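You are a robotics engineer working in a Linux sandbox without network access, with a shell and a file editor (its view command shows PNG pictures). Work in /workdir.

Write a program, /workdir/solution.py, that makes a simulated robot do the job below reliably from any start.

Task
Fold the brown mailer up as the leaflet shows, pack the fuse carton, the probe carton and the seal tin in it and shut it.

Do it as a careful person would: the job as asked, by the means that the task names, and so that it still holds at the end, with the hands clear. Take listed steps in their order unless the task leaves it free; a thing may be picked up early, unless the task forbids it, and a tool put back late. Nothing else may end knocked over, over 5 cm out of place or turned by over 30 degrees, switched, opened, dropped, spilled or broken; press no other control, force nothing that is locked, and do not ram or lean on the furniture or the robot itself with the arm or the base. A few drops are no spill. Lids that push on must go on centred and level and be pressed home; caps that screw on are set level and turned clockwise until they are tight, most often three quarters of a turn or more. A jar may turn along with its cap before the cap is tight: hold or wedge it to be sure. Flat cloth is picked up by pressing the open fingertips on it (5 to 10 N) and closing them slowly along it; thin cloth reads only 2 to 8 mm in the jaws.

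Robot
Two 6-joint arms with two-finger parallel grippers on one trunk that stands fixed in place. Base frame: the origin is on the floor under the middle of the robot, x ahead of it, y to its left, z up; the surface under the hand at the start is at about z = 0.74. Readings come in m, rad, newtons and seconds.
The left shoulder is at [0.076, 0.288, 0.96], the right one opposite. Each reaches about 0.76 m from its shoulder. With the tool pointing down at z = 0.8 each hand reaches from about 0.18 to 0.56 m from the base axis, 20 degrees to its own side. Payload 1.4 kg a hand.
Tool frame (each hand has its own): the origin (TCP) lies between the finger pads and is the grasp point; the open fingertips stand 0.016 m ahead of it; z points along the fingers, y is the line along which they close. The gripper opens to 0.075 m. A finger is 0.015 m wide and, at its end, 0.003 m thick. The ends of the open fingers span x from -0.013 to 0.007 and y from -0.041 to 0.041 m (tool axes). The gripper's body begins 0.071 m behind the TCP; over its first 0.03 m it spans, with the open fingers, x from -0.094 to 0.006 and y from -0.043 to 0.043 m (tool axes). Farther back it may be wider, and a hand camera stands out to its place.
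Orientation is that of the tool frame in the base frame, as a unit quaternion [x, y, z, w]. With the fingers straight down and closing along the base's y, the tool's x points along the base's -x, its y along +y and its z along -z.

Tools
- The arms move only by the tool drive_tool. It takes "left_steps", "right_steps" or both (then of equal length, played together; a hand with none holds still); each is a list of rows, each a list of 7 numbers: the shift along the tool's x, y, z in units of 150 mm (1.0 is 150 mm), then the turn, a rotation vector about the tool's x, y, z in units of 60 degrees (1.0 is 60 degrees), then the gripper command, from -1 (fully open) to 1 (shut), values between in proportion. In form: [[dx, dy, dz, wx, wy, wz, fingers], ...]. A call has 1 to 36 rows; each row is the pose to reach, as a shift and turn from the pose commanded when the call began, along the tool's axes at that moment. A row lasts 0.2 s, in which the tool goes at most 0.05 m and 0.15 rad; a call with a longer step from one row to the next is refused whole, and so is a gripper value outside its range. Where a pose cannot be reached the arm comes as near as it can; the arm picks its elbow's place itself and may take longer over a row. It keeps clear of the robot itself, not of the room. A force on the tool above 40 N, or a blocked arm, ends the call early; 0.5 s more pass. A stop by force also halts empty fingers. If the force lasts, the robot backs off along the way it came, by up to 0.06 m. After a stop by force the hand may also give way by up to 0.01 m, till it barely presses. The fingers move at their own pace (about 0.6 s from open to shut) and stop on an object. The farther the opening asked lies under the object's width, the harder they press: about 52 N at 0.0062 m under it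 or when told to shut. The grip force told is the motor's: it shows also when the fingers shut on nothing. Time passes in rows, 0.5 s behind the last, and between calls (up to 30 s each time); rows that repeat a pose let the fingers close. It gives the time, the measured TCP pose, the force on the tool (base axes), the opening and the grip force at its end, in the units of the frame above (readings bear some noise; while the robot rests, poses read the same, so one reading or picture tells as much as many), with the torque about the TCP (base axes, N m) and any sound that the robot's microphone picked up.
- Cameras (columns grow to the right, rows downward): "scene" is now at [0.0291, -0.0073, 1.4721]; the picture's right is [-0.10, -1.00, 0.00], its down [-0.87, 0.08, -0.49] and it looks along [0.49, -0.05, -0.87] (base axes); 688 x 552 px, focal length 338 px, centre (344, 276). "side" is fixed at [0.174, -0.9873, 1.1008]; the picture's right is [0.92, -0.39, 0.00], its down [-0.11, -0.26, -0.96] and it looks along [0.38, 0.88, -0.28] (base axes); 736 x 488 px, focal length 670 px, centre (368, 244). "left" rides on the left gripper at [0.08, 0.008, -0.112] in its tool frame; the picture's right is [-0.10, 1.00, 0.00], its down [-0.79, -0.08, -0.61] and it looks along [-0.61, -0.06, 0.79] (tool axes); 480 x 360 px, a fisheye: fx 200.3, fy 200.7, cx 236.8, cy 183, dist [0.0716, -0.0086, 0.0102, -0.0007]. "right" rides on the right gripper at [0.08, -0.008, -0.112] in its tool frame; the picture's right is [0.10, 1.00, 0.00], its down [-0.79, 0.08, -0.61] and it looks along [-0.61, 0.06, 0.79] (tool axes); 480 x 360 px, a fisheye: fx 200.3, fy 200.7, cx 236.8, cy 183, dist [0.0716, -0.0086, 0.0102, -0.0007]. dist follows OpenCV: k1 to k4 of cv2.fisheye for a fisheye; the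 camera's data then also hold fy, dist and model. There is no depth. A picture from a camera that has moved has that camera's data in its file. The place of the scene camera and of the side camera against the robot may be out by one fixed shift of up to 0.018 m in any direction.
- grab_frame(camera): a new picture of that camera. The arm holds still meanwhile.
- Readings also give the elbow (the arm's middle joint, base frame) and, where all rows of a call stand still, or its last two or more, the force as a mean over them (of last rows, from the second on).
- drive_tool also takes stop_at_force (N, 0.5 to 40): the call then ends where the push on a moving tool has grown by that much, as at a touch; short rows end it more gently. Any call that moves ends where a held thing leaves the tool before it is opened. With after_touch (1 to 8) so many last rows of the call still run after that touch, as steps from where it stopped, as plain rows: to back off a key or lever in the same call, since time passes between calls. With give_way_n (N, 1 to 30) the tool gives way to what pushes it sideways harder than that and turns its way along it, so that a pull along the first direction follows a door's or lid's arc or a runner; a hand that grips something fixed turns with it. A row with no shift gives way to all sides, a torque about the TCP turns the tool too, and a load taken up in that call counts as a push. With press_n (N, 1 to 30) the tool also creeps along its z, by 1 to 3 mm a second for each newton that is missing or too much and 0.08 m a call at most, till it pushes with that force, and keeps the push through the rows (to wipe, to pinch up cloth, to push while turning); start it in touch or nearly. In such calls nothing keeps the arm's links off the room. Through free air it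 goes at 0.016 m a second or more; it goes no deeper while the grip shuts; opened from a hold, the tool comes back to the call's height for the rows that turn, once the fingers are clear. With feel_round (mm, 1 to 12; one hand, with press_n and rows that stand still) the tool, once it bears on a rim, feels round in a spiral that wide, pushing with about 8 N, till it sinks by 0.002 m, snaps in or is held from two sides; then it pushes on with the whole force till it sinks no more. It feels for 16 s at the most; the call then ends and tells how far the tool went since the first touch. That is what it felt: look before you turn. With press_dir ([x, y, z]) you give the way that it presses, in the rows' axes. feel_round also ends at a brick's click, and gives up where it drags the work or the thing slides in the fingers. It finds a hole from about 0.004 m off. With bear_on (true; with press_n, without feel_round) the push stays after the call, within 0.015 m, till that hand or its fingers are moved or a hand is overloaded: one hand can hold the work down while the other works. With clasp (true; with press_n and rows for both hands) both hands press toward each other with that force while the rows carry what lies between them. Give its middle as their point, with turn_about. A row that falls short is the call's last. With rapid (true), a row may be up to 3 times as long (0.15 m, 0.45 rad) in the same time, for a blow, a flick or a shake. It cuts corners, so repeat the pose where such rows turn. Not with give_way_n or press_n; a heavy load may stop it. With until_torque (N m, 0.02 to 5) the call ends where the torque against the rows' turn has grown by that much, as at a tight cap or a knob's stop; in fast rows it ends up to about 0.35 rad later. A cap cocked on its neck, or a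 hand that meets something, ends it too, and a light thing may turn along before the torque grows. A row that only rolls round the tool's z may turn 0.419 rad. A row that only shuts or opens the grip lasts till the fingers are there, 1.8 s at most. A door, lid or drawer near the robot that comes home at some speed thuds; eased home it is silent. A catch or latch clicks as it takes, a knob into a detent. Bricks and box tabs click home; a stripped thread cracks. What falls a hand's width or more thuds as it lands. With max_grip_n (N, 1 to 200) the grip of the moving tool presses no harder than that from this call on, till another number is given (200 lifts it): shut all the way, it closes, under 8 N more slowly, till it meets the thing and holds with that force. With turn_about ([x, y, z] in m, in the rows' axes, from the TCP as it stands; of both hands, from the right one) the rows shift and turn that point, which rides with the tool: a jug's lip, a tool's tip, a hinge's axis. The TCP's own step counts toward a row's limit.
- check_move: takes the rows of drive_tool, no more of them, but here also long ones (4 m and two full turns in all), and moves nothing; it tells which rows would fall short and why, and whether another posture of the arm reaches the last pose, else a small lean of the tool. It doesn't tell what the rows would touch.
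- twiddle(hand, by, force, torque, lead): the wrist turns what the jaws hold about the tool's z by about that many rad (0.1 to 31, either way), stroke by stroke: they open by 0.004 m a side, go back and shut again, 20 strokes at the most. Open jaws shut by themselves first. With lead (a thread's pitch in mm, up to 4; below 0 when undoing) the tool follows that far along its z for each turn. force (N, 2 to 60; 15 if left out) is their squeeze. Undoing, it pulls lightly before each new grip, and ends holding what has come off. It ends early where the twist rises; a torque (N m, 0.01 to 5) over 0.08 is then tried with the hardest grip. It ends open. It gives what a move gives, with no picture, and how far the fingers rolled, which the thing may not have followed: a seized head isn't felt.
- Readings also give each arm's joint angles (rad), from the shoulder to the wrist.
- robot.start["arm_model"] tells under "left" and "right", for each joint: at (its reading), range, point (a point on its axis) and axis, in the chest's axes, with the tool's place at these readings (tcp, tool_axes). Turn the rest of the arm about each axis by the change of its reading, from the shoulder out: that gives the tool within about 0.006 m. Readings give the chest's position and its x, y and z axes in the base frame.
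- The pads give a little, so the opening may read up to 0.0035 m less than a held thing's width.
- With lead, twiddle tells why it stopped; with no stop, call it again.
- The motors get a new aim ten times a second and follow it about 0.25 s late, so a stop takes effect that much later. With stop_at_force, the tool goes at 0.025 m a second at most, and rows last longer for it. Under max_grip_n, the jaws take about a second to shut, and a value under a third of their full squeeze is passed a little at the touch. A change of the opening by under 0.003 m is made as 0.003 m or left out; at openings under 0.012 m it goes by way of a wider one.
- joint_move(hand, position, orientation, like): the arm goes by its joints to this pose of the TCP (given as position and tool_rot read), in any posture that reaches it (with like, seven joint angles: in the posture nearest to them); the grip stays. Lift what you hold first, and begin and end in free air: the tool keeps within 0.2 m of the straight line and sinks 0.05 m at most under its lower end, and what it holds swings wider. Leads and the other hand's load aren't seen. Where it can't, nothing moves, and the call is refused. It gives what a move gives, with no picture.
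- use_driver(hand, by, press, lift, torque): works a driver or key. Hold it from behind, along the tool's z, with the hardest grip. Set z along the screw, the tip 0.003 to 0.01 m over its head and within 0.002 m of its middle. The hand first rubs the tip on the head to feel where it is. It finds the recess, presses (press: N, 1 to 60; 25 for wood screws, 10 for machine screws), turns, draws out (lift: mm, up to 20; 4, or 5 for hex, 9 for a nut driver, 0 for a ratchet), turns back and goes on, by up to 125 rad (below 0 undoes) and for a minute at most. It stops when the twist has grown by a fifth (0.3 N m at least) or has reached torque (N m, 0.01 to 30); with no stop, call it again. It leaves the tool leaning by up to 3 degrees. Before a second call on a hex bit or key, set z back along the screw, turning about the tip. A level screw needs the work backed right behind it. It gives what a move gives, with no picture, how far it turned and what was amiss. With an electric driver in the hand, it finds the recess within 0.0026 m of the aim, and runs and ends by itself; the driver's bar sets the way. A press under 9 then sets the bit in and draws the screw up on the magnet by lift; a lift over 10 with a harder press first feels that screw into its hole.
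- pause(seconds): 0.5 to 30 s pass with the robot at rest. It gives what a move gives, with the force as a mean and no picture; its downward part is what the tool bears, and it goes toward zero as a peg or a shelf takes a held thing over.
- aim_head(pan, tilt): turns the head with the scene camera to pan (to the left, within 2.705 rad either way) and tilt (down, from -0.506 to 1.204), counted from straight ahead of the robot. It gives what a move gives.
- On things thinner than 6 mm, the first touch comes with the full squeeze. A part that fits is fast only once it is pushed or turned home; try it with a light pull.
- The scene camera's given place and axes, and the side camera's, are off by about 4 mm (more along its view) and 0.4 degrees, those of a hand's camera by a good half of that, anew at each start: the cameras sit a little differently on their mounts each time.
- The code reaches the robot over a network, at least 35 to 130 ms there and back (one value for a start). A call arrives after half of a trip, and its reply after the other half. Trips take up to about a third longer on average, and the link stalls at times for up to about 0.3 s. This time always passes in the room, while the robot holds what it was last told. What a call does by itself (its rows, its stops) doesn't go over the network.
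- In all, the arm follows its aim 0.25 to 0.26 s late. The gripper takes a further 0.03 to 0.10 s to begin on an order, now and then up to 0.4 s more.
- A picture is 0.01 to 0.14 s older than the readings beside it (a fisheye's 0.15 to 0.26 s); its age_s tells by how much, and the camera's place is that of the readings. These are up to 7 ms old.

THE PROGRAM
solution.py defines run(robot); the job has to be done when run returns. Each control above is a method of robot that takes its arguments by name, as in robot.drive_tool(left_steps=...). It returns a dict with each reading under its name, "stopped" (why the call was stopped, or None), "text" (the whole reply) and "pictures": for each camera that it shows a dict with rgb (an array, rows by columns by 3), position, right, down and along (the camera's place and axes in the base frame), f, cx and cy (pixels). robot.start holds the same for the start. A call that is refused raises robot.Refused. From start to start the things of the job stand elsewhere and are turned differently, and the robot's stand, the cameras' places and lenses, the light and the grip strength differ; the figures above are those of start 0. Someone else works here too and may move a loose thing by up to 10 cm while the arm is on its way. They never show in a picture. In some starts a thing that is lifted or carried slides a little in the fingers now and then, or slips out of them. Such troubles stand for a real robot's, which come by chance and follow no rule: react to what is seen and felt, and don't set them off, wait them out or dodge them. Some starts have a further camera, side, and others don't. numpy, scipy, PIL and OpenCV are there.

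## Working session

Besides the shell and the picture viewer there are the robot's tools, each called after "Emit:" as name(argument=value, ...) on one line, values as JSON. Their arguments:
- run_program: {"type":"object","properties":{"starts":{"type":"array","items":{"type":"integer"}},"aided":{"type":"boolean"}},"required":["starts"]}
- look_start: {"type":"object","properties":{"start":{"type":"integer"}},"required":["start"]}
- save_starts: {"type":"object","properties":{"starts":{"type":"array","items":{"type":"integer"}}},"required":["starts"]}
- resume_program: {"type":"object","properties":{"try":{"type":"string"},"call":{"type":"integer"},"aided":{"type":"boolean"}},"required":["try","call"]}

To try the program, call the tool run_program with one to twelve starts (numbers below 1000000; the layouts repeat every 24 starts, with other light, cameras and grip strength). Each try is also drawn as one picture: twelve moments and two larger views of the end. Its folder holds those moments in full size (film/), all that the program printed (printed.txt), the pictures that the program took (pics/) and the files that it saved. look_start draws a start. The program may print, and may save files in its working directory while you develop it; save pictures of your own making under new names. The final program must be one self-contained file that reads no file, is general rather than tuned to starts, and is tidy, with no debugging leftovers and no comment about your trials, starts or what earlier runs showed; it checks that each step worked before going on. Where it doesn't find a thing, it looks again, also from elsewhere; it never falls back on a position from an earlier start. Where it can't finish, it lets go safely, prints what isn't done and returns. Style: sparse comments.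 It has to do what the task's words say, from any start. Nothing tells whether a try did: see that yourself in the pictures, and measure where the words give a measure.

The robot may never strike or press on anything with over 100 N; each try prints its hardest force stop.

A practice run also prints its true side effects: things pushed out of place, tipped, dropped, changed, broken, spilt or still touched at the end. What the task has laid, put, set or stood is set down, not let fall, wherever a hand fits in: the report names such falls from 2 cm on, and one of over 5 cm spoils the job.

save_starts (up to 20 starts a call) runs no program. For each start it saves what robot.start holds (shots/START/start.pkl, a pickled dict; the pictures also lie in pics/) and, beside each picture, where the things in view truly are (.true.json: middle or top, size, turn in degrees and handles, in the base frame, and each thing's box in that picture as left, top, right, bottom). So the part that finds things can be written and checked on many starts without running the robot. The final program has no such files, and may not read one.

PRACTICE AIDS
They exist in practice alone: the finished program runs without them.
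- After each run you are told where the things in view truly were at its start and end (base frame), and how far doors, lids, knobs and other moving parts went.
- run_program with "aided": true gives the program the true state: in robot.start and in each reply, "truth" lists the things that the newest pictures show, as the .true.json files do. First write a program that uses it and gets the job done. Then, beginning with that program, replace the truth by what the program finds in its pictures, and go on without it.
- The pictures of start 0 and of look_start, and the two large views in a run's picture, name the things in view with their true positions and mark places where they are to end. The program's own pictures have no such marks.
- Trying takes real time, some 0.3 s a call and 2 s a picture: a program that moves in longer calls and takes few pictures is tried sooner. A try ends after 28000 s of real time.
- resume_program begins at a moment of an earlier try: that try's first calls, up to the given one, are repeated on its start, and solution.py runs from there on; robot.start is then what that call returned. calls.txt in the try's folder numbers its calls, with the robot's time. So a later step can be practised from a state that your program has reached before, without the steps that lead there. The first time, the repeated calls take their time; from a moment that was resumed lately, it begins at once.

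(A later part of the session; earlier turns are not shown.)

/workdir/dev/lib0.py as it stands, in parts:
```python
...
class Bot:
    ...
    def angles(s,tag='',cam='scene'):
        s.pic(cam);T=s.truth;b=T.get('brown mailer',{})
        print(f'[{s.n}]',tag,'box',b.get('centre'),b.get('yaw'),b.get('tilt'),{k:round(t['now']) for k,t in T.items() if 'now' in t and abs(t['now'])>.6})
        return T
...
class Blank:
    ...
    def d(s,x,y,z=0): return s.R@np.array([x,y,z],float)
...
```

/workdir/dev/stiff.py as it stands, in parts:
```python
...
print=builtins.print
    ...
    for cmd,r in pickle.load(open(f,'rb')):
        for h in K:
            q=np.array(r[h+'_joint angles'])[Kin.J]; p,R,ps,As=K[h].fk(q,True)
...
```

View /workdir/pics/m.png

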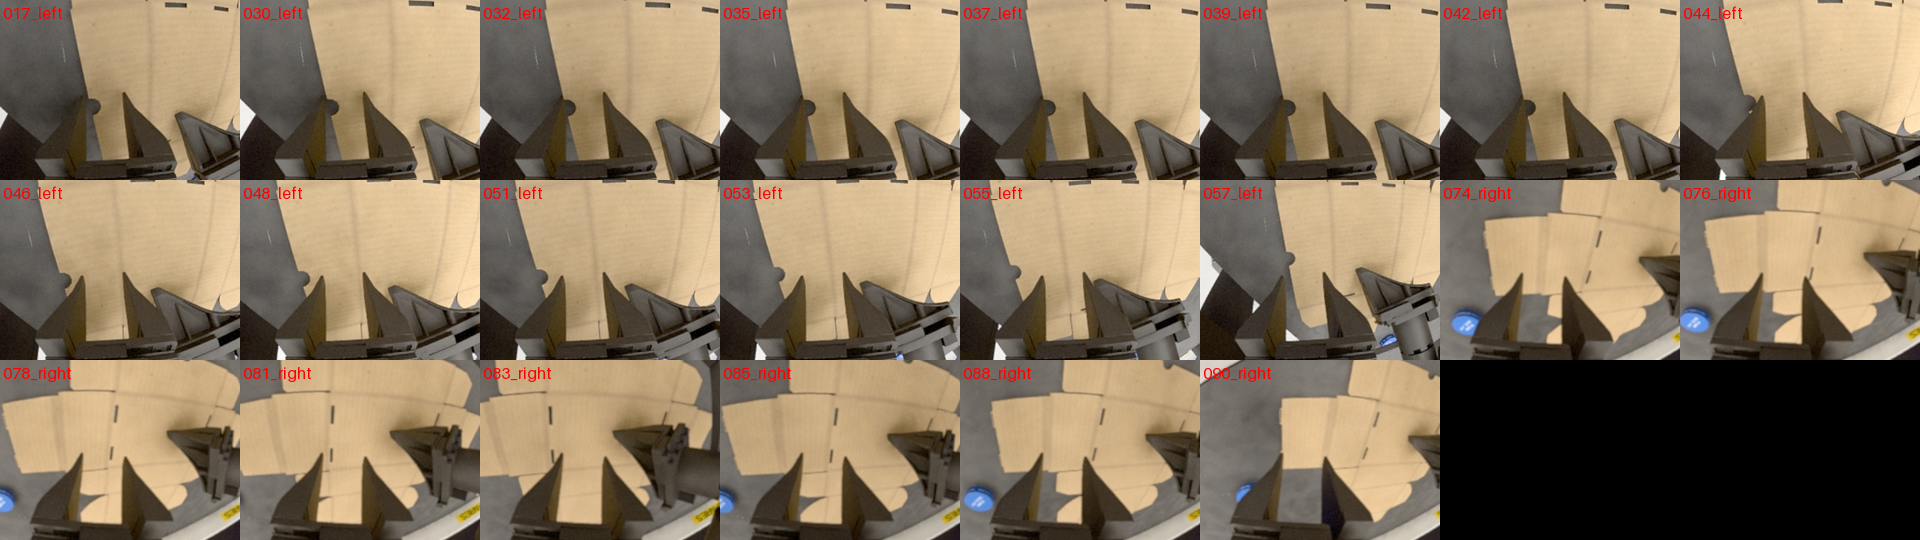

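```bash
cd /workdir; python3 - <<'E'
import pickle,glob
L=pickle.load(open(glob.glob('runs/009*/log.pkl')[0],'rb'))
seen=set()
for c,r in L:
    k=tuple(r)
    if k not in seen: seen.add(k); print([x for x in k if not x.startswith('right')])
E
sed -i "s/        for h in K:/        for h in K:\n            if h+'_joint angles' not in r: continue/" dev/stiff.py; python3 dev/stiff.py
```

```text
['stopped', 'text', 'time_s', 'left_position', 'left_tool_rot', 'left_force', 'left_torque', 'left_width', 'left_gripper_force', 'left_joint angles', 'left_elbow', 'chest position', 'chest axes', 'head pan, tilt']
['stopped', 'text', 'time_s', 'left_position', 'left_tool_rot', 'left_force', 'left_mean force', 'left_torque', 'left_width', 'left_gripper_force', 'left_joint angles', 'left_elbow', 'chest position', 'chest axes', 'head pan, tilt']
['stopped', 'text', 'time_s', 'left_position', 'left_tool_rot', 'left_force', 'left_torque', 'left_width', 'left_gripper_force', 'left_joint angles', 'left_elbow', "left joints allow a turn about the tool's z of", 'chest position', 'chest axes', 'head pan, tilt']
['stopped', 'text', 'time_s', 'left_position', 'left_tool_rot', 'left_force', 'left_mean force', 'left_torque', 'left_width', 'left_gripper_force', 'left_joint angles', 'left_elbow', "left joints allow a turn about the tool's z of", 'chest position', 'chest axes', 'head pan, tilt']
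['stopped', 'text', 'taken', 'truth', 'pictures']
['stopped', 'text', 'time_s', 'left_position', 'left_tool_rot', 'left_force', 'left_torque', 'left_width', 'left_gripper_force', 'left_joint angles', 'left_elbow', "left joints allow a turn about the tool's z of", 'chest position', 'chest axes', 'head pan, tilt']
352 [-0.0001  0.     -0.      0.0001  0.0002  0.    ] [0.0003 0.0003 0.0003 0.0011 0.0011 0.001 ]
['stopped', 'text', 'taken', 'pictures']
0 k 69.38218915364928 74.76424735258377 res 0.19823126959663787 range 4.707879078028195 median|dq| 0.19743200393110708
1 k 72.9153931684194 75.39773300393533 res 0.4450213674586294 range 5.843001201933083 median|dq| 1.0824143528084698
2 k 65.94644498140954 82.26998801018634 res 0.3731148866030481 range 3.554763383270497 median|dq| 0.6142314096764409
3 k 11.780721137680196 15.891014820130549 res 0.2631281055446846 range 2.9030962176542867 median|dq| 1.2743866918808053
4 k 11.522563783606534 12.033013727791733 res 0.10119764151381648 range 2.0925463480240207 median|dq| 0.6220184229421357
5 k 10.354605296366248 11.379710816090892 res 0.0424375013406522 range 0.6237938560579621 median|dq| 0.3506364419823847
```

```bash
cd /workdir; mkdir -p dev/src
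cat > dev/src/a_geom.py <<'E'
import cv2
import numpy as np
from scipy.spatial.transform import Rotation

# Lengths are in mm, angles in degrees (joint angles in rad), forces in N.
BENCH = 740.0
HANDS = ("left", "right")
EX, EY, EZ = np.eye(3)


def sind(a):
    return np.sin(np.radians(a))


def cosd(a):
    return np.cos(np.radians(a))


def wrap(a, period=360.0):
    return (a + period / 2) % period - period / 2


def vec(*v):
    return np.array(v, float)


def unit(v):
    v = np.asarray(v, float)
    return v / np.linalg.norm(v)


def cross(a, b):
    return np.array([a[1] * b[2] - a[2] * b[1], a[2] * b[0] - a[0] * b[2], a[0] * b[1] - a[1] * b[0]])


def expm(v):
    return cv2.Rodrigues(np.asarray(v, float))[0]


def logm(R):
    v = vec(R[2, 1] - R[1, 2], R[0, 2] - R[2, 0], R[1, 0] - R[0, 1]) / 2
    s, c = np.linalg.norm(v), (np.trace(R) - 1) / 2
    if s < 1e-4:
        return v if c > 0 else Rotation.from_matrix(R).as_rotvec()
    return v * np.arctan2(s, c) / s


def rot(axis, angle):
    return expm(unit(axis) * np.radians(angle))


def pose(p=(0, 0, 0), R=None):
    T = np.eye(4)
    T[:3, 3] = p
    if R is not None:
        T[:3, :3] = R
    return T


def inv(T):
    return pose(-T[:3, :3].T @ T[:3, 3], T[:3, :3].T)


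def apply(T, P):
    return np.asarray(P, float) @ T[:3, :3].T + T[:3, 3]


def turn_about(point, axis, angle):
    R = rot(axis, angle)
    return pose(point - R @ point, R)


def flat_pose(x, y, yaw, z=BENCH):
    return pose((x, y, z), rot(EZ, yaw))


def yaw_of(T):
    return np.degrees(np.arctan2(T[1, 0], T[0, 0]))


def axes(z, x):
    """Tool axes with the fingers along z and the camera as near to the x side as can be."""
    z = unit(z)
    x = unit(np.asarray(x, float) - z * (z @ np.asarray(x, float)))
    return np.column_stack([x, cross(z, x), z])


def blend(A, B, t):
    R = A[:3, :3] @ expm(t * logm(A[:3, :3].T @ B[:3, :3]))
    return pose(A[:3, 3] + t * (B[:3, 3] - A[:3, 3]), R)


def gap(A, B):
    return np.linalg.norm(A[:3, 3] - B[:3, 3]), np.degrees(np.linalg.norm(logm(A[:3, :3].T @ B[:3, :3])))


def resample(points, step):
    points = np.asarray(points, float)
    out = []
    for a, b in zip(points, np.roll(points, -1, axis=0)):
        n = max(1, int(round(np.linalg.norm(b - a) / step)))
        out += [a + (b - a) * i / n for i in range(n)]
    return np.array(out)


class Chain:
    """Kinematics of one arm."""

    USED = [0, 1, 3, 4, 5, 6]

    def __init__(self, model, chest):
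        chest = np.array(chest)
        self.at = np.array(model["at"])[self.USED]
        self.points = (np.array(model["point"])[self.USED] + chest) * 1000
        self.axes = np.array([unit(model["axis"][i]) for i in self.USED])
        self.low, self.high = np.array(model["range"])[self.USED].T
        R = Rotation.from_matrix(np.array(model["tool_axes"]).T).as_matrix()
        self.tool = pose((np.array(model["tcp"]) + chest) * 1000, R)

    def links(self, q):
        R, t = np.eye(3), np.zeros(3)
        points, dirs = [], []
        for i in range(6):
            a, p = R @ self.axes[i], R @ self.points[i] + t
            points.append(p)
            dirs.append(a)
            Q = expm(a * (q[i] - self.at[i]))
            R, t = Q @ R, Q @ (t - p) + p
        return pose(t, R) @ self.tool, np.array(points), np.array(dirs)

    def fk(self, q):
        return self.links(q)[0]

    def jacobian(self, q, point=None):
        T, points, dirs = self.links(q)
        point = T[:3, 3] if point is None else point
        return T, np.vstack([np.cross(dirs, point - points).T, dirs.T])

    def ik(self, T, q, margin=0.0):
        q = np.array(q, float)
        scale = vec(1, 1, 1, 200, 200, 200)
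        for _ in range(40):
            now, J = self.jacobian(q)
            e = scale * np.r_[T[:3, 3] - now[:3, 3], logm(T[:3, :3] @ now[:3, :3].T)]
            miss = np.linalg.norm(e)
            if miss < 0.02:
                break
            J = J * scale[:, None]
            step = J.T @ np.linalg.solve(J @ J.T + 30 * np.eye(6), e)
            new = np.clip(q + step * min(1, 0.4 / np.abs(step).max()), self.low + margin, self.high - margin)
            if np.abs(new - q).max() < 1e-4:
                break
            q = new
        return q, miss
E
cat > dev/src/b_card.py <<'E'


# The mailer's frame: origin under the middle of its floor, x toward its right wall, y toward its lid.
HALF = 1.5
FLOOR_X, FLOOR_Y, WALL = 98.4, 61.5, 68.0
EAR_X, LID_X, LID_Y, TUCK_Y = 95.0, 87.0, 129.4, 249.1
TOP_X, INNER_X, EDGE_X, TUCK_END = 166.4, 173.2, 240.2, 313.0


def both_sides(half):
    return half + [(-x, y) for x, y in half[::-1]]


def make_panels():
    """name: (parent, point on the crease, outward direction, outline)"""
    notch = [(10, -129.3), (8.7, -124.3), (5, -120.6), (1, -119.4)]
    tuck = [(83, TUCK_Y), (83, 295), (81, 303), (76, 309.5), (67, TUCK_END)]
    panels = {
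        "floor": (None, (0, 0), (0, 0), both_sides([(FLOOR_X, -FLOOR_Y), (FLOOR_X, FLOOR_Y)])),
        "front": ("floor", (0, -FLOOR_Y), (0, -1), both_sides([(EAR_X, -FLOOR_Y), (EAR_X, -129.3)] + notch)),
        "back": ("floor", (0, FLOOR_Y), (0, 1), both_sides([(EAR_X, FLOOR_Y), (EAR_X, LID_Y)])),
        "lid": ("back", (0, LID_Y), (0, 1), both_sides([(LID_X, LID_Y), (LID_X, TUCK_Y)])),
        "tuck": ("lid", (0, TUCK_Y), (0, 1), both_sides(tuck)),
    }
    ear = [(EAR_X, 64.5), (149, 64.5), (153, 68), (153, 113), (131, 125.5), (EAR_X, 128)]
    wing = [(LID_X, 132), (100, 136), (115, 145), (135, 166), (147, 187), (147, 225), (LID_X, 244)]
    outer = [(FLOOR_X, -62.5), (TOP_X, -62.5), (TOP_X, 62.5), (FLOOR_X, 62.5)]
    top = [(TOP_X, -58.5), (INNER_X, -58.5), (INNER_X, 58.5), (TOP_X, 58.5)]
    inner = [(INNER_X, 58.5), (EDGE_X, 56), (EDGE_X, 44), (242.7, 43), (242.7, 21), (EDGE_X, 20)]
    inner = inner + [(x, -y) for x, y in inner[::-1]]
    for s, tag in ((1, "+"), (-1, "-")):
        for name, parent, x, outline in (
            ("front_ear", "front", EAR_X, [(x, -y) for x, y in ear]),
            ("back_ear", "back", EAR_X, ear),
            ("wing", "lid", LID_X, wing),
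            ("outer", "floor", FLOOR_X, outer),
            ("top", "outer" + tag, TOP_X, top),
            ("inner", "top" + tag, INNER_X, inner),
        ):
            panels[name + tag] = (parent, (s * x, 0), (s, 0), [(s * u, v) for u, v in outline])
    return panels


PANELS = make_panels()
CREASES = [name for name in PANELS if name != "floor"]


def crease_line(name):
    _, point, out, _ = PANELS[name]
    return vec(*point, HALF), cross(vec(*out, 0), EZ)


def lineage(name):
    return [] if name == "floor" else lineage(PANELS[name][0]) + [name]


class Mailer:
    """Where the mailer is and how far each crease is folded."""

    def __init__(self, T, angles=None):
        self.T = T.copy()
        self.angles = dict.fromkeys(CREASES, 0.0) | (angles or {})

    def but(self, angles=None, T=None):
        return Mailer(self.T if T is None else T, self.angles | (angles or {}))

    def frames(self):
        frames = {"floor": self.T}
        for name in CREASES:
            frames[name] = frames[PANELS[name][0]] @ turn_about(*crease_line(name), self.angles[name])
        return frames

    def at(self, x, y, z=0.0):
        return apply(self.T, (x, y, z))

    def dir(self, x, y, z=0.0):
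        return self.T[:3, :3] @ vec(x, y, z)


def make_rims(step):
    """Points along each panel's rim with their tangents and outward normals, in the flat blank."""
    rims = {}
    for name, (_, _, _, outline) in PANELS.items():
        outline = np.array(outline, float)
        if cv2.contourArea(outline.astype(np.float32), True) < 0:
            outline = outline[::-1]
        rows = []
        for a, b in zip(outline, np.roll(outline, -1, axis=0)):
            length = np.linalg.norm(b - a)
            n, t = int(round(length / step)), (b - a) / length
            rows += [[*(a + (b - a) * (i + 0.5) / n), HALF, *t, 0, t[1], -t[0], 0] for i in range(n)]
        ring = resample(outline, 12)
        rims[name] = (np.array(rows), np.column_stack([ring, np.full(len(ring), HALF)]))
    return rims


RIMS = make_rims(5.0)
E
cat > dev/t_outline.py <<'E'
import sys,glob,pickle,json
for f in('a_geom','b_card'): exec(open(f'/workdir/dev/src/{f}.py').read())
np.set_printoptions(precision=1,suppress=True,linewidth=200)
L=pickle.load(open(glob.glob('/workdir/runs/003*/log.pkl')[0],'rb'))
pics=[r['pictures'] for c,r in L if 'pictures' in r and r['pictures']]
p=pics[0]['left']
K=np.array([[p['f'],0,p['cx']],[0,p['fy'],p['cy']],[0,0,1]])
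cam=vec(80,8,-112);R=np.column_stack([unit([-.0989,.9951,0]),unit([-.787,-.078,-.612]),unit([-.6093,-.0608,.7907])])
def bp(u,v,x):
    n=cv2.fisheye.undistortPoints(np.array([[[u,v]]],float),K,np.array(p['dist']))[0,0];d=R@np.r_[n,1];return cam+d*(x-cam[0])/d[0]
for u,v in((250,212),(160,322),(205,322),(385,202),(493,320),(437,312),(325,327),(205,375),(450,365)): print(u,v,bp(u*.75,v*.75,6))
im=cv2.resize(p['rgb'][130:320,100:390],None,fx=4,fy=4,interpolation=cv2.INTER_CUBIC)
cv2.imwrite('/workdir/pics/m.png',(255*(im/255)**.6).astype('u1')[...,::-1])
E
python3 dev/t_outline.py
```

```text
250 212 [  6.  -37.6  19.1]
160 322 [  6.  -60.3 -57.7]
205 322 [  6.  -40.2 -57.4]
385 202 [ 6.  39.4 17.3]
493 320 [  6.   61.3 -65.9]
437 312 [  6.   42.3 -59.2]
325 327 [  6.    3.7 -60.9]
205 375 [  6.  -34.1 -78.3]
450 365 [  6.   40.4 -79.2]
```

```bash
cd /workdir
cat > dev/src/c_body.py <<'E'


def block(xs, ys, zs):
    return np.array([(x, y, z) for x in xs for y in ys for z in zs], float)


def rod(a, b, radius):
    along = unit(b - a)
    u = unit(cross(along, EX if abs(along[0]) < 0.8 else EY))
    ring = [radius * (cosd(t) * u + sind(t) * cross(along, u)) for t in range(0, 360, 45)]
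    return np.array([end + r for end in (a, b) for r in ring])


def hand_pieces(width):
    """Convex pieces of a gripper in its tool frame, the two fingers first."""
    g = width / 2
    finger = np.vstack([block((-11, 6), (g, g + 3), [16]), block((-94, 6), (g + 2, g + 23), [-58])])
    slide = block((-94, 6), (-g - 23, g + 23), (-58, -76))
    return [
        finger, finger * (1, -1, 1), slide, block((-94, 6), (-43, 43), (-76, -100)),
        rod(vec(-44, 0, -100), vec(-44, 0, -195), 32),
        rod(vec(-15, 0, -140), vec(80, 0, -125), 10),
        block((68, 105), (-22, 22), (-105, -142)),
    ]


def arm_pieces(chain, q, width):
    T, points, dirs = chain.links(q)
    _, shoulder, elbow, wrist, side_motor, roll = points
    up = cross(dirs[2], unit(wrist - elbow))
    up *= np.sign(up @ (elbow - shoulder))
    inward = dirs[4] * np.sign(dirs[4] @ (roll - side_motor))
    return [apply(T, piece) for piece in hand_pieces(width)] + [
        rod(side_motor + 42 * inward, side_motor - 50 * inward, 35),
        rod(wrist - 42 * dirs[3], wrist + 42 * dirs[3], 40),
        rod(wrist, side_motor, 36),
        rod(elbow + 55 * up, wrist, 36),
        rod(elbow + 65 * up, elbow - 10 * up, 52),
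        rod(shoulder, elbow, 40),
    ]
E
cat > dev/src/d_vision.py <<'E'


class Picture:
    """A camera picture with its lens, its place and a map of how brown each pixel is."""

    def __init__(self, name, data, cast=None):
        self.name, self.rgb = name, np.asarray(data["rgb"])
        R = Rotation.from_matrix(np.column_stack([data["right"], data["down"], data["along"]])).as_matrix()
        self.T = pose(np.array(data["position"]) * 1000, R)
        self.f = vec(data["f"], data.get("fy", data["f"]))
        self.centre = vec(data["cx"], data["cy"]) - 0.5
        self.dist = np.array(data["dist"]) if data.get("model") == "fisheye" else None
        self.size = self.rgb.shape[:2]
        self.cast = self.colour_cast() if cast is None else cast
        self.colour = cv2.GaussianBlur(self.rgb.astype(np.float32), (0, 0), 0.7) / self.cast
        r, g, b = self.colour.transpose(2, 0, 1)
        self.warmth = np.log((r + 8) / (b + 8))
        self.brown = r - b
        self.hidden = np.zeros(self.size, np.uint8)
        self.spread = np.diag(vec(12, 12, 12, 0.012, 0.012, 0.012) ** 2)

    def colour_cast(self):
        px = cv2.blur(self.rgb.astype(np.float32), (5, 5))[::3, ::3].reshape(-1, 3)
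        px = px[(px.min(1) > 25) & (px.max(1) < 245)]
        tint = np.log(px / px[:, 1:2])
        cold = tint[:, 0] - tint[:, 2] < np.percentile(tint[:, 0] - tint[:, 2], 70)
        middle = np.median(tint[cold], axis=0)
        for _ in range(8):
            middle = tint[np.linalg.norm(tint - middle, axis=1) < 0.09].mean(0)
        return np.exp(middle).astype(np.float32)

    def bend(self, theta):
        k, t2 = self.dist, theta ** 2
        return theta * (1 + t2 * (k[0] + t2 * (k[1] + t2 * (k[2] + t2 * k[3]))))

    def project(self, P):
        C = (np.asarray(P, float) - self.T[:3, 3]) @ self.T[:3, :3]
        if self.dist is None:
            return self.centre + self.f * C[..., :2] / np.maximum(C[..., 2:], 20)
        r = np.linalg.norm(C[..., :2], axis=-1, keepdims=True) + 1e-9
        theta = np.arctan2(r, C[..., 2:])
        return self.centre + self.f * C[..., :2] / r * (self.bend(np.minimum(theta, 1.45)) + np.maximum(theta - 1.45, 0))

    def on_plane(self, uv, z):
        xy = (np.asarray(uv, float) - self.centre) / self.f
        if self.dist is not None:
            r = np.linalg.norm(xy, axis=-1, keepdims=True) + 1e-9
            theta = r.copy()
            for _ in range(12):
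                theta -= 0.7 * (self.bend(theta) - r)
            xy = xy / r * np.tan(np.minimum(theta, 1.5))
        ray = np.concatenate([xy, np.ones_like(xy[..., :1])], -1) @ self.T[:3, :3].T
        return self.T[:3, 3] + ray * (z - self.T[2, 3]) / ray[..., 2:]

    def sample(self, image, uv, outside=0):
        uv = np.asarray(uv, np.float32)
        flat = uv if uv.ndim == 3 else uv[:, None]
        out = cv2.remap(image, flat, None, cv2.INTER_LINEAR, borderValue=outside)
        return out if uv.ndim == 3 else out[:, 0]

    def fill(self, mask, uv, value=1):
        cv2.fillPoly(mask, [np.round(np.clip(uv, -3000, 3000) * 8).astype(np.int32)], value, shift=3)

    def hide(self, pieces, margin):
        mask = np.zeros(self.size, np.uint8)
        for piece in pieces:
            i, j = np.triu_indices(len(piece), 1)
            P = np.vstack([piece] + [piece[i] + t * (piece[j] - piece[i]) for t in (0.25, 0.5, 0.75)])
            C = (P - self.T[:3, 3]) @ self.T[:3, :3]
            P = P[C[:, 2] > 0.1 * np.linalg.norm(C, axis=1)]
            if len(P) > 2:
                self.fill(mask, cv2.convexHull(self.project(P).astype(np.float32))[:, 0])
        self.hidden |= cv2.dilate(mask, cv2.getStructuringElement(cv2.MORPH_ELLIPSE, (2 * margin + 1,) * 2))

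    def card_mask(self):
        r, g, b = self.colour.transpose(2, 0, 1)
        return (self.warmth > 0.2) & (self.warmth < 0.95) & (self.brown > 24) & (g > b) & (r > g)

    def in_view(self, uv):
        ok = self.sample(self.hidden.astype(np.float32), uv, outside=1) < 0.01
        if self.dist is not None:
            ok &= np.linalg.norm((uv - self.centre) / self.f, axis=-1) < 1.12
        return ok


def draw_mailer(pic, frames):
    mask = np.zeros(pic.size, np.uint8)
    for name, F in frames.items():
        pic.fill(mask, pic.project(apply(F, RIMS[name][1])))
    return mask


def outline_points(pic, frames):
    """Points of the mailer's silhouette in a picture: place, panel, pixel and outward direction."""
    P, ahead, beyond, panel = [], [], [], []
    for i, (name, F) in enumerate(frames.items()):
        rim = RIMS[name][0]
        p, t, n = apply(F, rim[:, :3]), rim[:, 3:6] @ F[:3, :3].T, rim[:, 6:] @ F[:3, :3].T
        sight = p - pic.T[:3, 3]
        normal = np.cross(sight, t)
        normal *= np.sign(np.sum(normal * n, axis=1, keepdims=True))
        normal /= np.linalg.norm(normal, axis=1, keepdims=True) + 1e-9
        p = p + HALF * np.sign(normal @ F[:3, 2])[:, None] * F[:3, 2]
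        P.append(p)
        ahead.append(p + t)
        beyond.append(p + normal)
        panel.append(np.full(len(p), i))
    P, panel = np.vstack(P), np.concatenate(panel)
    uv = pic.project(P)
    t = pic.project(np.vstack(ahead)) - uv
    length = np.linalg.norm(t, axis=1) + 1e-9
    n = t[:, ::-1] * (1, -1) / length[:, None]
    n *= np.sign(np.sum(n * (pic.project(np.vstack(beyond)) - uv), axis=1, keepdims=True))
    mask = draw_mailer(pic, frames).astype(np.float32)
    ok = (pic.sample(mask, uv + 2 * n) < 0.3) & (pic.sample(mask, uv + 4.5 * n) < 0.3)
    ok &= pic.in_view(uv) & pic.in_view(uv + 3 * n) & pic.in_view(uv - 3 * n)
    return P[ok], panel[ok], uv[ok], n[ok], np.minimum(length[ok] * 5 / 3, 1.0)


def find_edges(pic, uv, n, reach):
    """How far along n, in pixels, the card really ends; NaN where no edge shows."""
    s = np.arange(-reach - 3, reach + 3.1, 0.5)
    where = uv[:, None] + s[None, :, None] * n[:, None]
    profile = pic.sample(pic.brown, where)
    inside, outside = profile[:, :-12], profile[:, 12:]
    slope = profile[:, 4:-8] - profile[:, 8:-4]
    good = (inside > 22) & (outside < 0.55 * inside) & (slope > 5) & pic.in_view(where)[:, 12:]
    score = np.where(good, np.minimum(slope / np.maximum(inside, 1), 1), 0) * np.exp(-0.5 * (s[6:-6] / reach) ** 2)
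    k = np.clip(score.argmax(1), 2, score.shape[1] - 3)
    rows, near = np.arange(len(k))[:, None], k[:, None] + np.arange(-2, 3)
    w = np.maximum(slope[rows, near] - 0.5 * slope[rows, near].max(1, keepdims=True), 0) + 1e-9
    return np.where(score.max(1) > 0, (s[6:-6][near] * w).sum(1) / w.sum(1), np.nan)


def twisted(T, twist, centre):
    R = expm(twist[3:])
    return pose(centre + twist[:3] - R @ centre, R) @ T


def fit_mailer(pics, guess, shift=5.0, loose=None, lift=0.05, reach=(14, 10, 7, 5, 3, 3, 2)):
    """Moves the model, its loose creases and the cameras until the silhouettes agree.

    shift is how far the mailer may have slid, loose tells by crease how far it may have turned.
    The result carries how sure each angle is and which share of each panel's rim was met."""
    loose = loose or {}
    names, order = list(loose), list(PANELS)
    m = 6 + len(names)
    sigma = np.r_[shift, shift, lift, lift / 80, lift / 80, shift / 120, np.radians([loose[k] for k in names])]
    prior = np.zeros((m + 6 * len(pics),) * 2)
    prior[:m, :m] = np.diag(sigma ** -2.0)
    for i, pic in enumerate(pics):
        prior[m + 6 * i:m + 6 * i + 6, m + 6 * i:m + 6 * i + 6] = np.linalg.inv(pic.spread)
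    moved = np.array([[k in lineage(panel) for k in names] for panel in order], float).reshape(len(order), -1)
    starts = [pic.T.copy() for pic in pics]
    x, box = np.zeros(len(prior)), guess.but()
    for r in reach:
        frames = box.frames()
        H, g = prior.copy(), -prior @ x
        met, seen = np.zeros(len(order)), np.zeros(len(order))
        for i, pic in enumerate(pics):
            P, panel, uv, n, weight = outline_points(pic, frames)
            if not len(P):
                continue
            d = find_edges(pic, uv, n, r)
            found = np.isfinite(d)
            d = np.where(found, d, 0)
            grad = np.column_stack([np.sum((pic.project(P + e) - uv) * n, axis=1) for e in np.eye(3)])
            J = np.zeros((len(P), len(x)))
            J[:, :3], J[:, 3:6] = grad, np.cross(P - box.T[:3, 3], grad)
            for j, k in enumerate(names):
                point, axis = crease_line(k)
                F = frames[k]
                J[:, 6 + j] = moved[panel, j] * (np.cross(P - apply(F, point), grad) @ (F[:3, :3] @ axis))
            J[:, m + 6 * i:m + 6 * i + 6] = -np.hstack([grad, np.cross(P - pic.T[:3, 3], grad)])
            w = found * weight / (1 + (d / (0.35 * r)) ** 2) ** 2 / (0.4 + 0.25 * r) ** 2
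            H += J.T @ (J * w[:, None])
            g += J.T @ (w * d)
            np.add.at(seen, panel, weight)
            np.add.at(met, panel, weight * (found & (np.abs(d) < 1.5)))
        x += np.linalg.solve(H, g)
        box = guess.but({k: guess.angles[k] + np.degrees(x[6 + j]) for j, k in enumerate(names)},
                        twisted(guess.T, x[:6], guess.T[:3, 3]))
        for i, pic in enumerate(pics):
            pic.T = twisted(starts[i], x[m + 6 * i:m + 6 * i + 6], starts[i][:3, 3])
    cov = np.linalg.inv(H)
    for i, pic in enumerate(pics):
        pic.fitted = cov[m + 6 * i:m + 6 * i + 6, m + 6 * i:m + 6 * i + 6]
    box.doubt = {k: np.degrees(np.sqrt(cov[6 + j, 6 + j])) for j, k in enumerate(names)}
    box.met, box.seen = dict(zip(order, met)), dict(zip(order, seen))
    box.match = met.sum() / max(seen.sum(), 1)
    return box
E
cat > dev/env.py <<'E'
import sys,glob,pickle,json,os,time
for _f in sorted(glob.glob('/workdir/dev/src/*.py')): exec(compile(open(_f).read(),_f,'exec'))
np.set_printoptions(precision=1,suppress=True,linewidth=200)
def start(s): return pickle.load(open(f'/workdir/shots/{s}/start.pkl','rb'))
def truth(s):
    T={}
    for f in glob.glob(f'/workdir/shots/{s}/pics/*.true.json'):
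        for t in json.load(open(f))['things']: T[t['name']]=t
    return T
SHORT={'front wall':'front','back wall':'back','lid':'lid','tuck flap':'tuck'}
for _s,_t in(('right','+'),('left','-')):
    for _a,_b in(('front ear','front_ear'),('back ear','back_ear'),('lid wing','wing'),('outer wall','outer'),('wall top','top'),('inner wall','inner')): SHORT[_s+' '+_a]=_b+_t
def true_box(things):
    if isinstance(things,list): things={t['name']:t for t in things}
    b=things['brown mailer'];parts={SHORT[n[13:]]:t for n,t in things.items() if n[13:] in SHORT}
    M=Mailer(np.eye(4),{k:t['now'] for k,t in parts.items()});F=M.frames()
    A=[vec(0,0,1.5)];B=[np.array(b['centre'])*1000]
    for k,t in parts.items():
        if all(a in parts for a in lineage(k)[:-1]) or not any(abs(t['now'])>1 for t in parts.values()):
            pt=crease_line(k)[0].copy()
            if 'ear' in k: pt[1]=96.2*(1 if 'back' in k else -1)
            if 'wing' in k: pt[1]=187.9
            A.append(apply(F[k],pt));B.append(np.array(t['pivot'])*1000)
    A=np.array(A)[:,:2];B=np.array(B)[:,:2];a,c=A-A.mean(0),B-B.mean(0)
    yaw=np.degrees(np.arctan2(np.sum(a[:,0]*c[:,1]-a[:,1]*c[:,0]),np.sum(a*c))) if len(A)>3 else b['yaw']
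    t=B.mean(0)-rot(EZ,yaw)[:2,:2]@A.mean(0);M.T=flat_pose(*t,yaw);M.known=set(parts);M.tilt=b['tilt'];return M
def overlay(pic,box,k=2,full=False):
    im=cv2.resize((255*(pic.rgb/255)**.75).astype('u1'),None,fx=k,fy=k,interpolation=cv2.INTER_CUBIC)
    cs,_=cv2.findContours(cv2.resize(pic.hidden,None,fx=k,fy=k,interpolation=0),cv2.RETR_LIST,cv2.CHAIN_APPROX_SIMPLE);cv2.drawContours(im,cs,-1,(0,160,255),1)
    if box is None: return im
    if full:
        for n,F in box.frames().items(): cv2.polylines(im,[np.round((pic.project(apply(F,RIMS[n][1]))+.5)*k-.5).astype(np.int32)],True,(255,255,0),1)
    P,pa,uv,n,w=outline_points(pic,box.frames())
    if len(P):
        d=find_edges(pic,uv,n,2)
        for p,e in zip(uv,d): cv2.circle(im,tuple(np.round((p+.5)*k-.5).astype(int)),1,(0,255,0) if abs(e)<1.5 else (255,0,0),-1)
    return im
def show(ims,cols=3,name='m'):
    h=max(i.shape[0] for i in ims);w=max(i.shape[1] for i in ims);W=np.zeros((h*((len(ims)+cols-1)//cols),w*cols,3),'u1')
    for i,im in enumerate(ims): W[i//cols*h:i//cols*h+im.shape[0],i%cols*w:i%cols*w+im.shape[1]]=im
    cv2.imwrite(f'/workdir/pics/{name}.png',W[...,::-1])
def read_pose(r,h): return pose(np.array(r[h+'_position'])*1000,Rotation.from_quat(r[h+'_tool_rot']).as_matrix())
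E
cat > dev/t_fit.py <<'E'
exec(open('/workdir/dev/env.py').read())
ims=[];rect=[]
for s in range(24):
    st=start(s);tb=true_box(truth(s));ch={h:Chain(st['arm_model'][h],st['chest position']) for h in HANDS}
    line=f'{s:2d}'
    for c in('scene','left','right'):
        pic=Picture(c,st['pictures'][c]);T0=pic.T.copy()
        for h in HANDS:
            P=arm_pieces(ch[h],ch[h].at,75)
            pic.hide(P[:5] if h==c else P,3)
        if c!='scene': pic.spread=np.diag(vec(10,10,10,.06,.06,.06)**2)
        t=time.time();b=fit_mailer([pic],tb,shift=.01,reach=(25,20,14,10,7,5,3,3,2))
        if c=='scene': line+=f' {b.match:.2f} {pic.T[:3,3]-T0[:3,3]} {np.degrees(logm(pic.T[:3,:3]@T0[:3,:3].T))}'
        else:
            R=read_pose(st,c);Tt=pic.T@inv(T0)@R
            line+=f' | {b.match:.2f} {Tt[:3,3]-R[:3,3]} {np.degrees(logm(Tt[:3,:3]@R[:3,:3].T))}'
            if b.match>.8:
                xs,ys=np.meshgrid(np.arange(-260,260,.5),np.arange(330,-145,-.5));uv=pic.project(apply(b.T,np.stack([xs,ys,0*xs+3],-1)))
                res=np.minimum(np.linalg.norm(np.gradient(uv,axis=0),axis=-1),np.linalg.norm(np.gradient(uv,axis=1),axis=-1))
                rect.append((pic.sample(pic.colour,uv),pic.in_view(uv)*res**4))
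        if s in(12,14): ims.append(overlay(pic,b,1))
    print(line)
show(ims)
im=(sum(a*w[...,None] for a,w in rect)/(sum(w for a,w in rect)[...,None]+1e-12)).clip(0,255).astype('u1')
im=cv2.resize(im,None,fx=2,fy=2,interpolation=cv2.INTER_CUBIC)
for n,(_,_,_,o) in PANELS.items():
    for p in resample(o,3): cv2.circle(im,(int(round((p[0]+260)*4+.5)),int(round((330-p[1])*4+.5))),1,(0,0,255),-1)
cv2.imwrite('/workdir/pics/rect.png',im[:,900:][...,::-1])
E
python3 dev/t_fit.py
```

```text
 0 1.00 [ 7.8  6.2 -1.2] [-0.1  0.   0.2] | 1.00 [3.6 7.8 0.9] [3.  1.5 3.3] | 1.00 [-2.8  0.9  1.4] [-1.5 -2.1  0.7]
 1 0.77 [-6.3  4.7  4.6] [-0.1  0.3  0.2] | 1.00 [ 0.2 -0.7 -3.2] [-0.  -1.6  1.1] | 0.99 [-2.5 -3.2  0.1] [ 0.1  1.2 -1.5]
 2 0.96 [12.9 -4.4 -5.5] [-0.1 -0.2 -0. ] | 1.00 [ 0.   3.  -0.5] [ 3.2  2.1 -0.3] | 1.00 [-3.1  0.5  0.2] [-0.7  0.6 -4.3]
 3 1.00 [-10.1  -9.1  13.5] [-0.1 -0.1 -0.1] | 1.00 [-4.8  9.6  0.7] [ 1.6 -2.  -0.4] | 1.00 [ 2.6 -6.5 -4.3] [-1.3  2.  -4.9]
 4 1.00 [ -7.  -11.8  -0.8] [-0.5 -0.   0.2] | 1.00 [-6.9  1.9  4.4] [1.3 0.8 0.2] | 1.00 [-3.2  7.7  3.8] [ 1.9 -1.6  1.9]
 5 0.92 [2.4 0.2 1. ] [-0.1  0.   0. ] | 1.00 [-3.6 -7.9  0.2] [-1.5 -3.8 -0.5] | 1.00 [-0.4  3.6  0.9] [ 1.2 -3.2 -1.1]
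 6 1.00 [ 0.5  7.1 -1.9] [-0.  -0.2  0.2] | 1.00 [-0.   0.9  0.6] [-0.8  0.4 -1. ] | 1.00 [ 3.  -1.7 -3.4] [-0.   1.9 -1.1]
 7 0.63 [-14.7  -5.1   8.3] [-0.3  0.2  0.2] | 0.94 [-0.1  3.8  0.5] [ 0.8  0.1 -3.6] | 0.84 [-2.8  1.3  1.2] [ 1.5 -0.1  0.9]
 8 0.62 [ 3.4  5.4 -4.1] [ 0.1 -0.1  0.1] | 0.81 [-0.4 -3.2  2.2] [ 0.7 -3.2  1.6] | 0.92 [-2.6  7.  -0.2] [-0.1 -3.6  2.8]
 9 1.00 [-2.3 -8.1 -0.1] [-0.1  0.1 -0.1] | 1.00 [ 1.4 -3.1 -0.3] [ 0.4  1.1 -1.7] | 0.99 [ 7.4 -9.5 -8.3] [-3.9 -0.   2.6]
10 1.00 [-5.2 -6.3 -2.6] [ 0.1 -0.  -0.2] | 1.00 [-0.3  1.6  5.5] [-0.3  0.9 -3.2] | 1.00 [-2.6 -1.6  4.5] [-2.5 -1.5 -2.1]
11 1.00 [-6.6 -3.9  1.7] [-0.1  0.1 -0.1] | 1.00 [-2.7 -1.7  1. ] [-2.5 -2.   1.2] | 1.00 [-5.1  0.6  1.8] [-0.7 -1.4  1.2]
12 1.00 [ 1.  12.3  0.1] [ 0.2 -0.3  0.1] | 1.00 [0.7 6.5 1.5] [ 1.3  2.3 -0.9] | 1.00 [-5.2 -5.2  0.6] [-0.1  2.2 -2.3]
13 1.00 [-7.2 -3.1  1.3] [-0.2  0.2  0.2] | 1.00 [-1.  -3.1  1.3] [-3.  -2.6 -1. ] | 1.00 [-3.8 -0.6 -0.2] [ 0.  -0.8 -0.6]
14 1.00 [-14.   -7.2   3.3] [-0.5  0.1 -0.1] | 0.99 [ 2.7 -9.1 -3. ] [-4.1  2.1 -1. ] | 1.00 [ 0.2 -4.2 -2.7] [-1.3  1.9  0.2]
15 0.86 [-11.3 -11.3  -1.6] [ 0.1  0.2 -0.2] | 1.00 [-6.4  3.5  8.3] [-0.4 -1.4  2.1] | 1.00 [-1.4  4.3 -2. ] [-0.1 -3.7  0.5]
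16 1.00 [-9.3 -3.2 -4.7] [ 0.   0.3 -0.3] | 1.00 [-4.3 -1.5  3.1] [-1.8 -2.2  2.9] | 1.00 [-0.2 -1.  -3.9] [-2.8 -0.6 -3.6]
17 1.00 [ 5.1  0.4 -6. ] [ 0.   0.  -0.2] | 1.00 [ 1.7 -2.8 -4.7] [-1.3  1.1  1. ] | 1.00 [ 1.2 -3.7 -1.1] [-2.3 -1.5 -2. ]
18 0.89 [-8.  -5.5 -3.4] [-0.2 -0.1 -0. ] | 1.00 [ 1.9  0.9 -2.4] [-0.4  0.7 -3.2] | 1.00 [ 3.  -8.3 -3. ] [-3.6  0.7  1.9]
19 0.63 [ -9.3 -13.4  -0.4] [-0.2  0.1 -0.1] | 0.87 [-5.5  2.2  5.4] [ 0.8 -0.7 -0. ] | 0.84 [-3.3  4.2 -0.6] [-0.3 -1.7  1.1]
20 1.00 [-1.4 -9.3  1.1] [-0.2  0.1  0.4] | 0.98 [ 1.4 -1.8  1.7] [-0.7  1.  -4.3] | 1.00 [ 0.2 -3.  -1.6] [-1.7 -1.   0.4]
21 0.98 [ 0.4 -7.8 -1.1] [-0.4 -0.1 -0.1] | 1.00 [ 0.4  0.9 -0. ] [ 2.3 -2.2 -3. ] | 1.00 [-2.3  4.1  0.9] [-0.4 -2.6 -2.1]
22 1.00 [ 4.7 -7.4  3.6] [-0.2  0.1 -0. ] | 0.99 [0.8 6.  4.4] [ 0.6  1.8 -1.9] | 1.00 [-4.1  5.8  1.3] [ 2.  -1.7  1.5]
23 0.98 [  4.3 -15.5   4. ] [-0.2  0.1 -0.1] | 1.00 [-1.2  5.2  4.2] [-0.4  2.6  2.8] | 1.00 [-4.2  4.6 -2.4] [ 1.4 -0.8  3.8]
```

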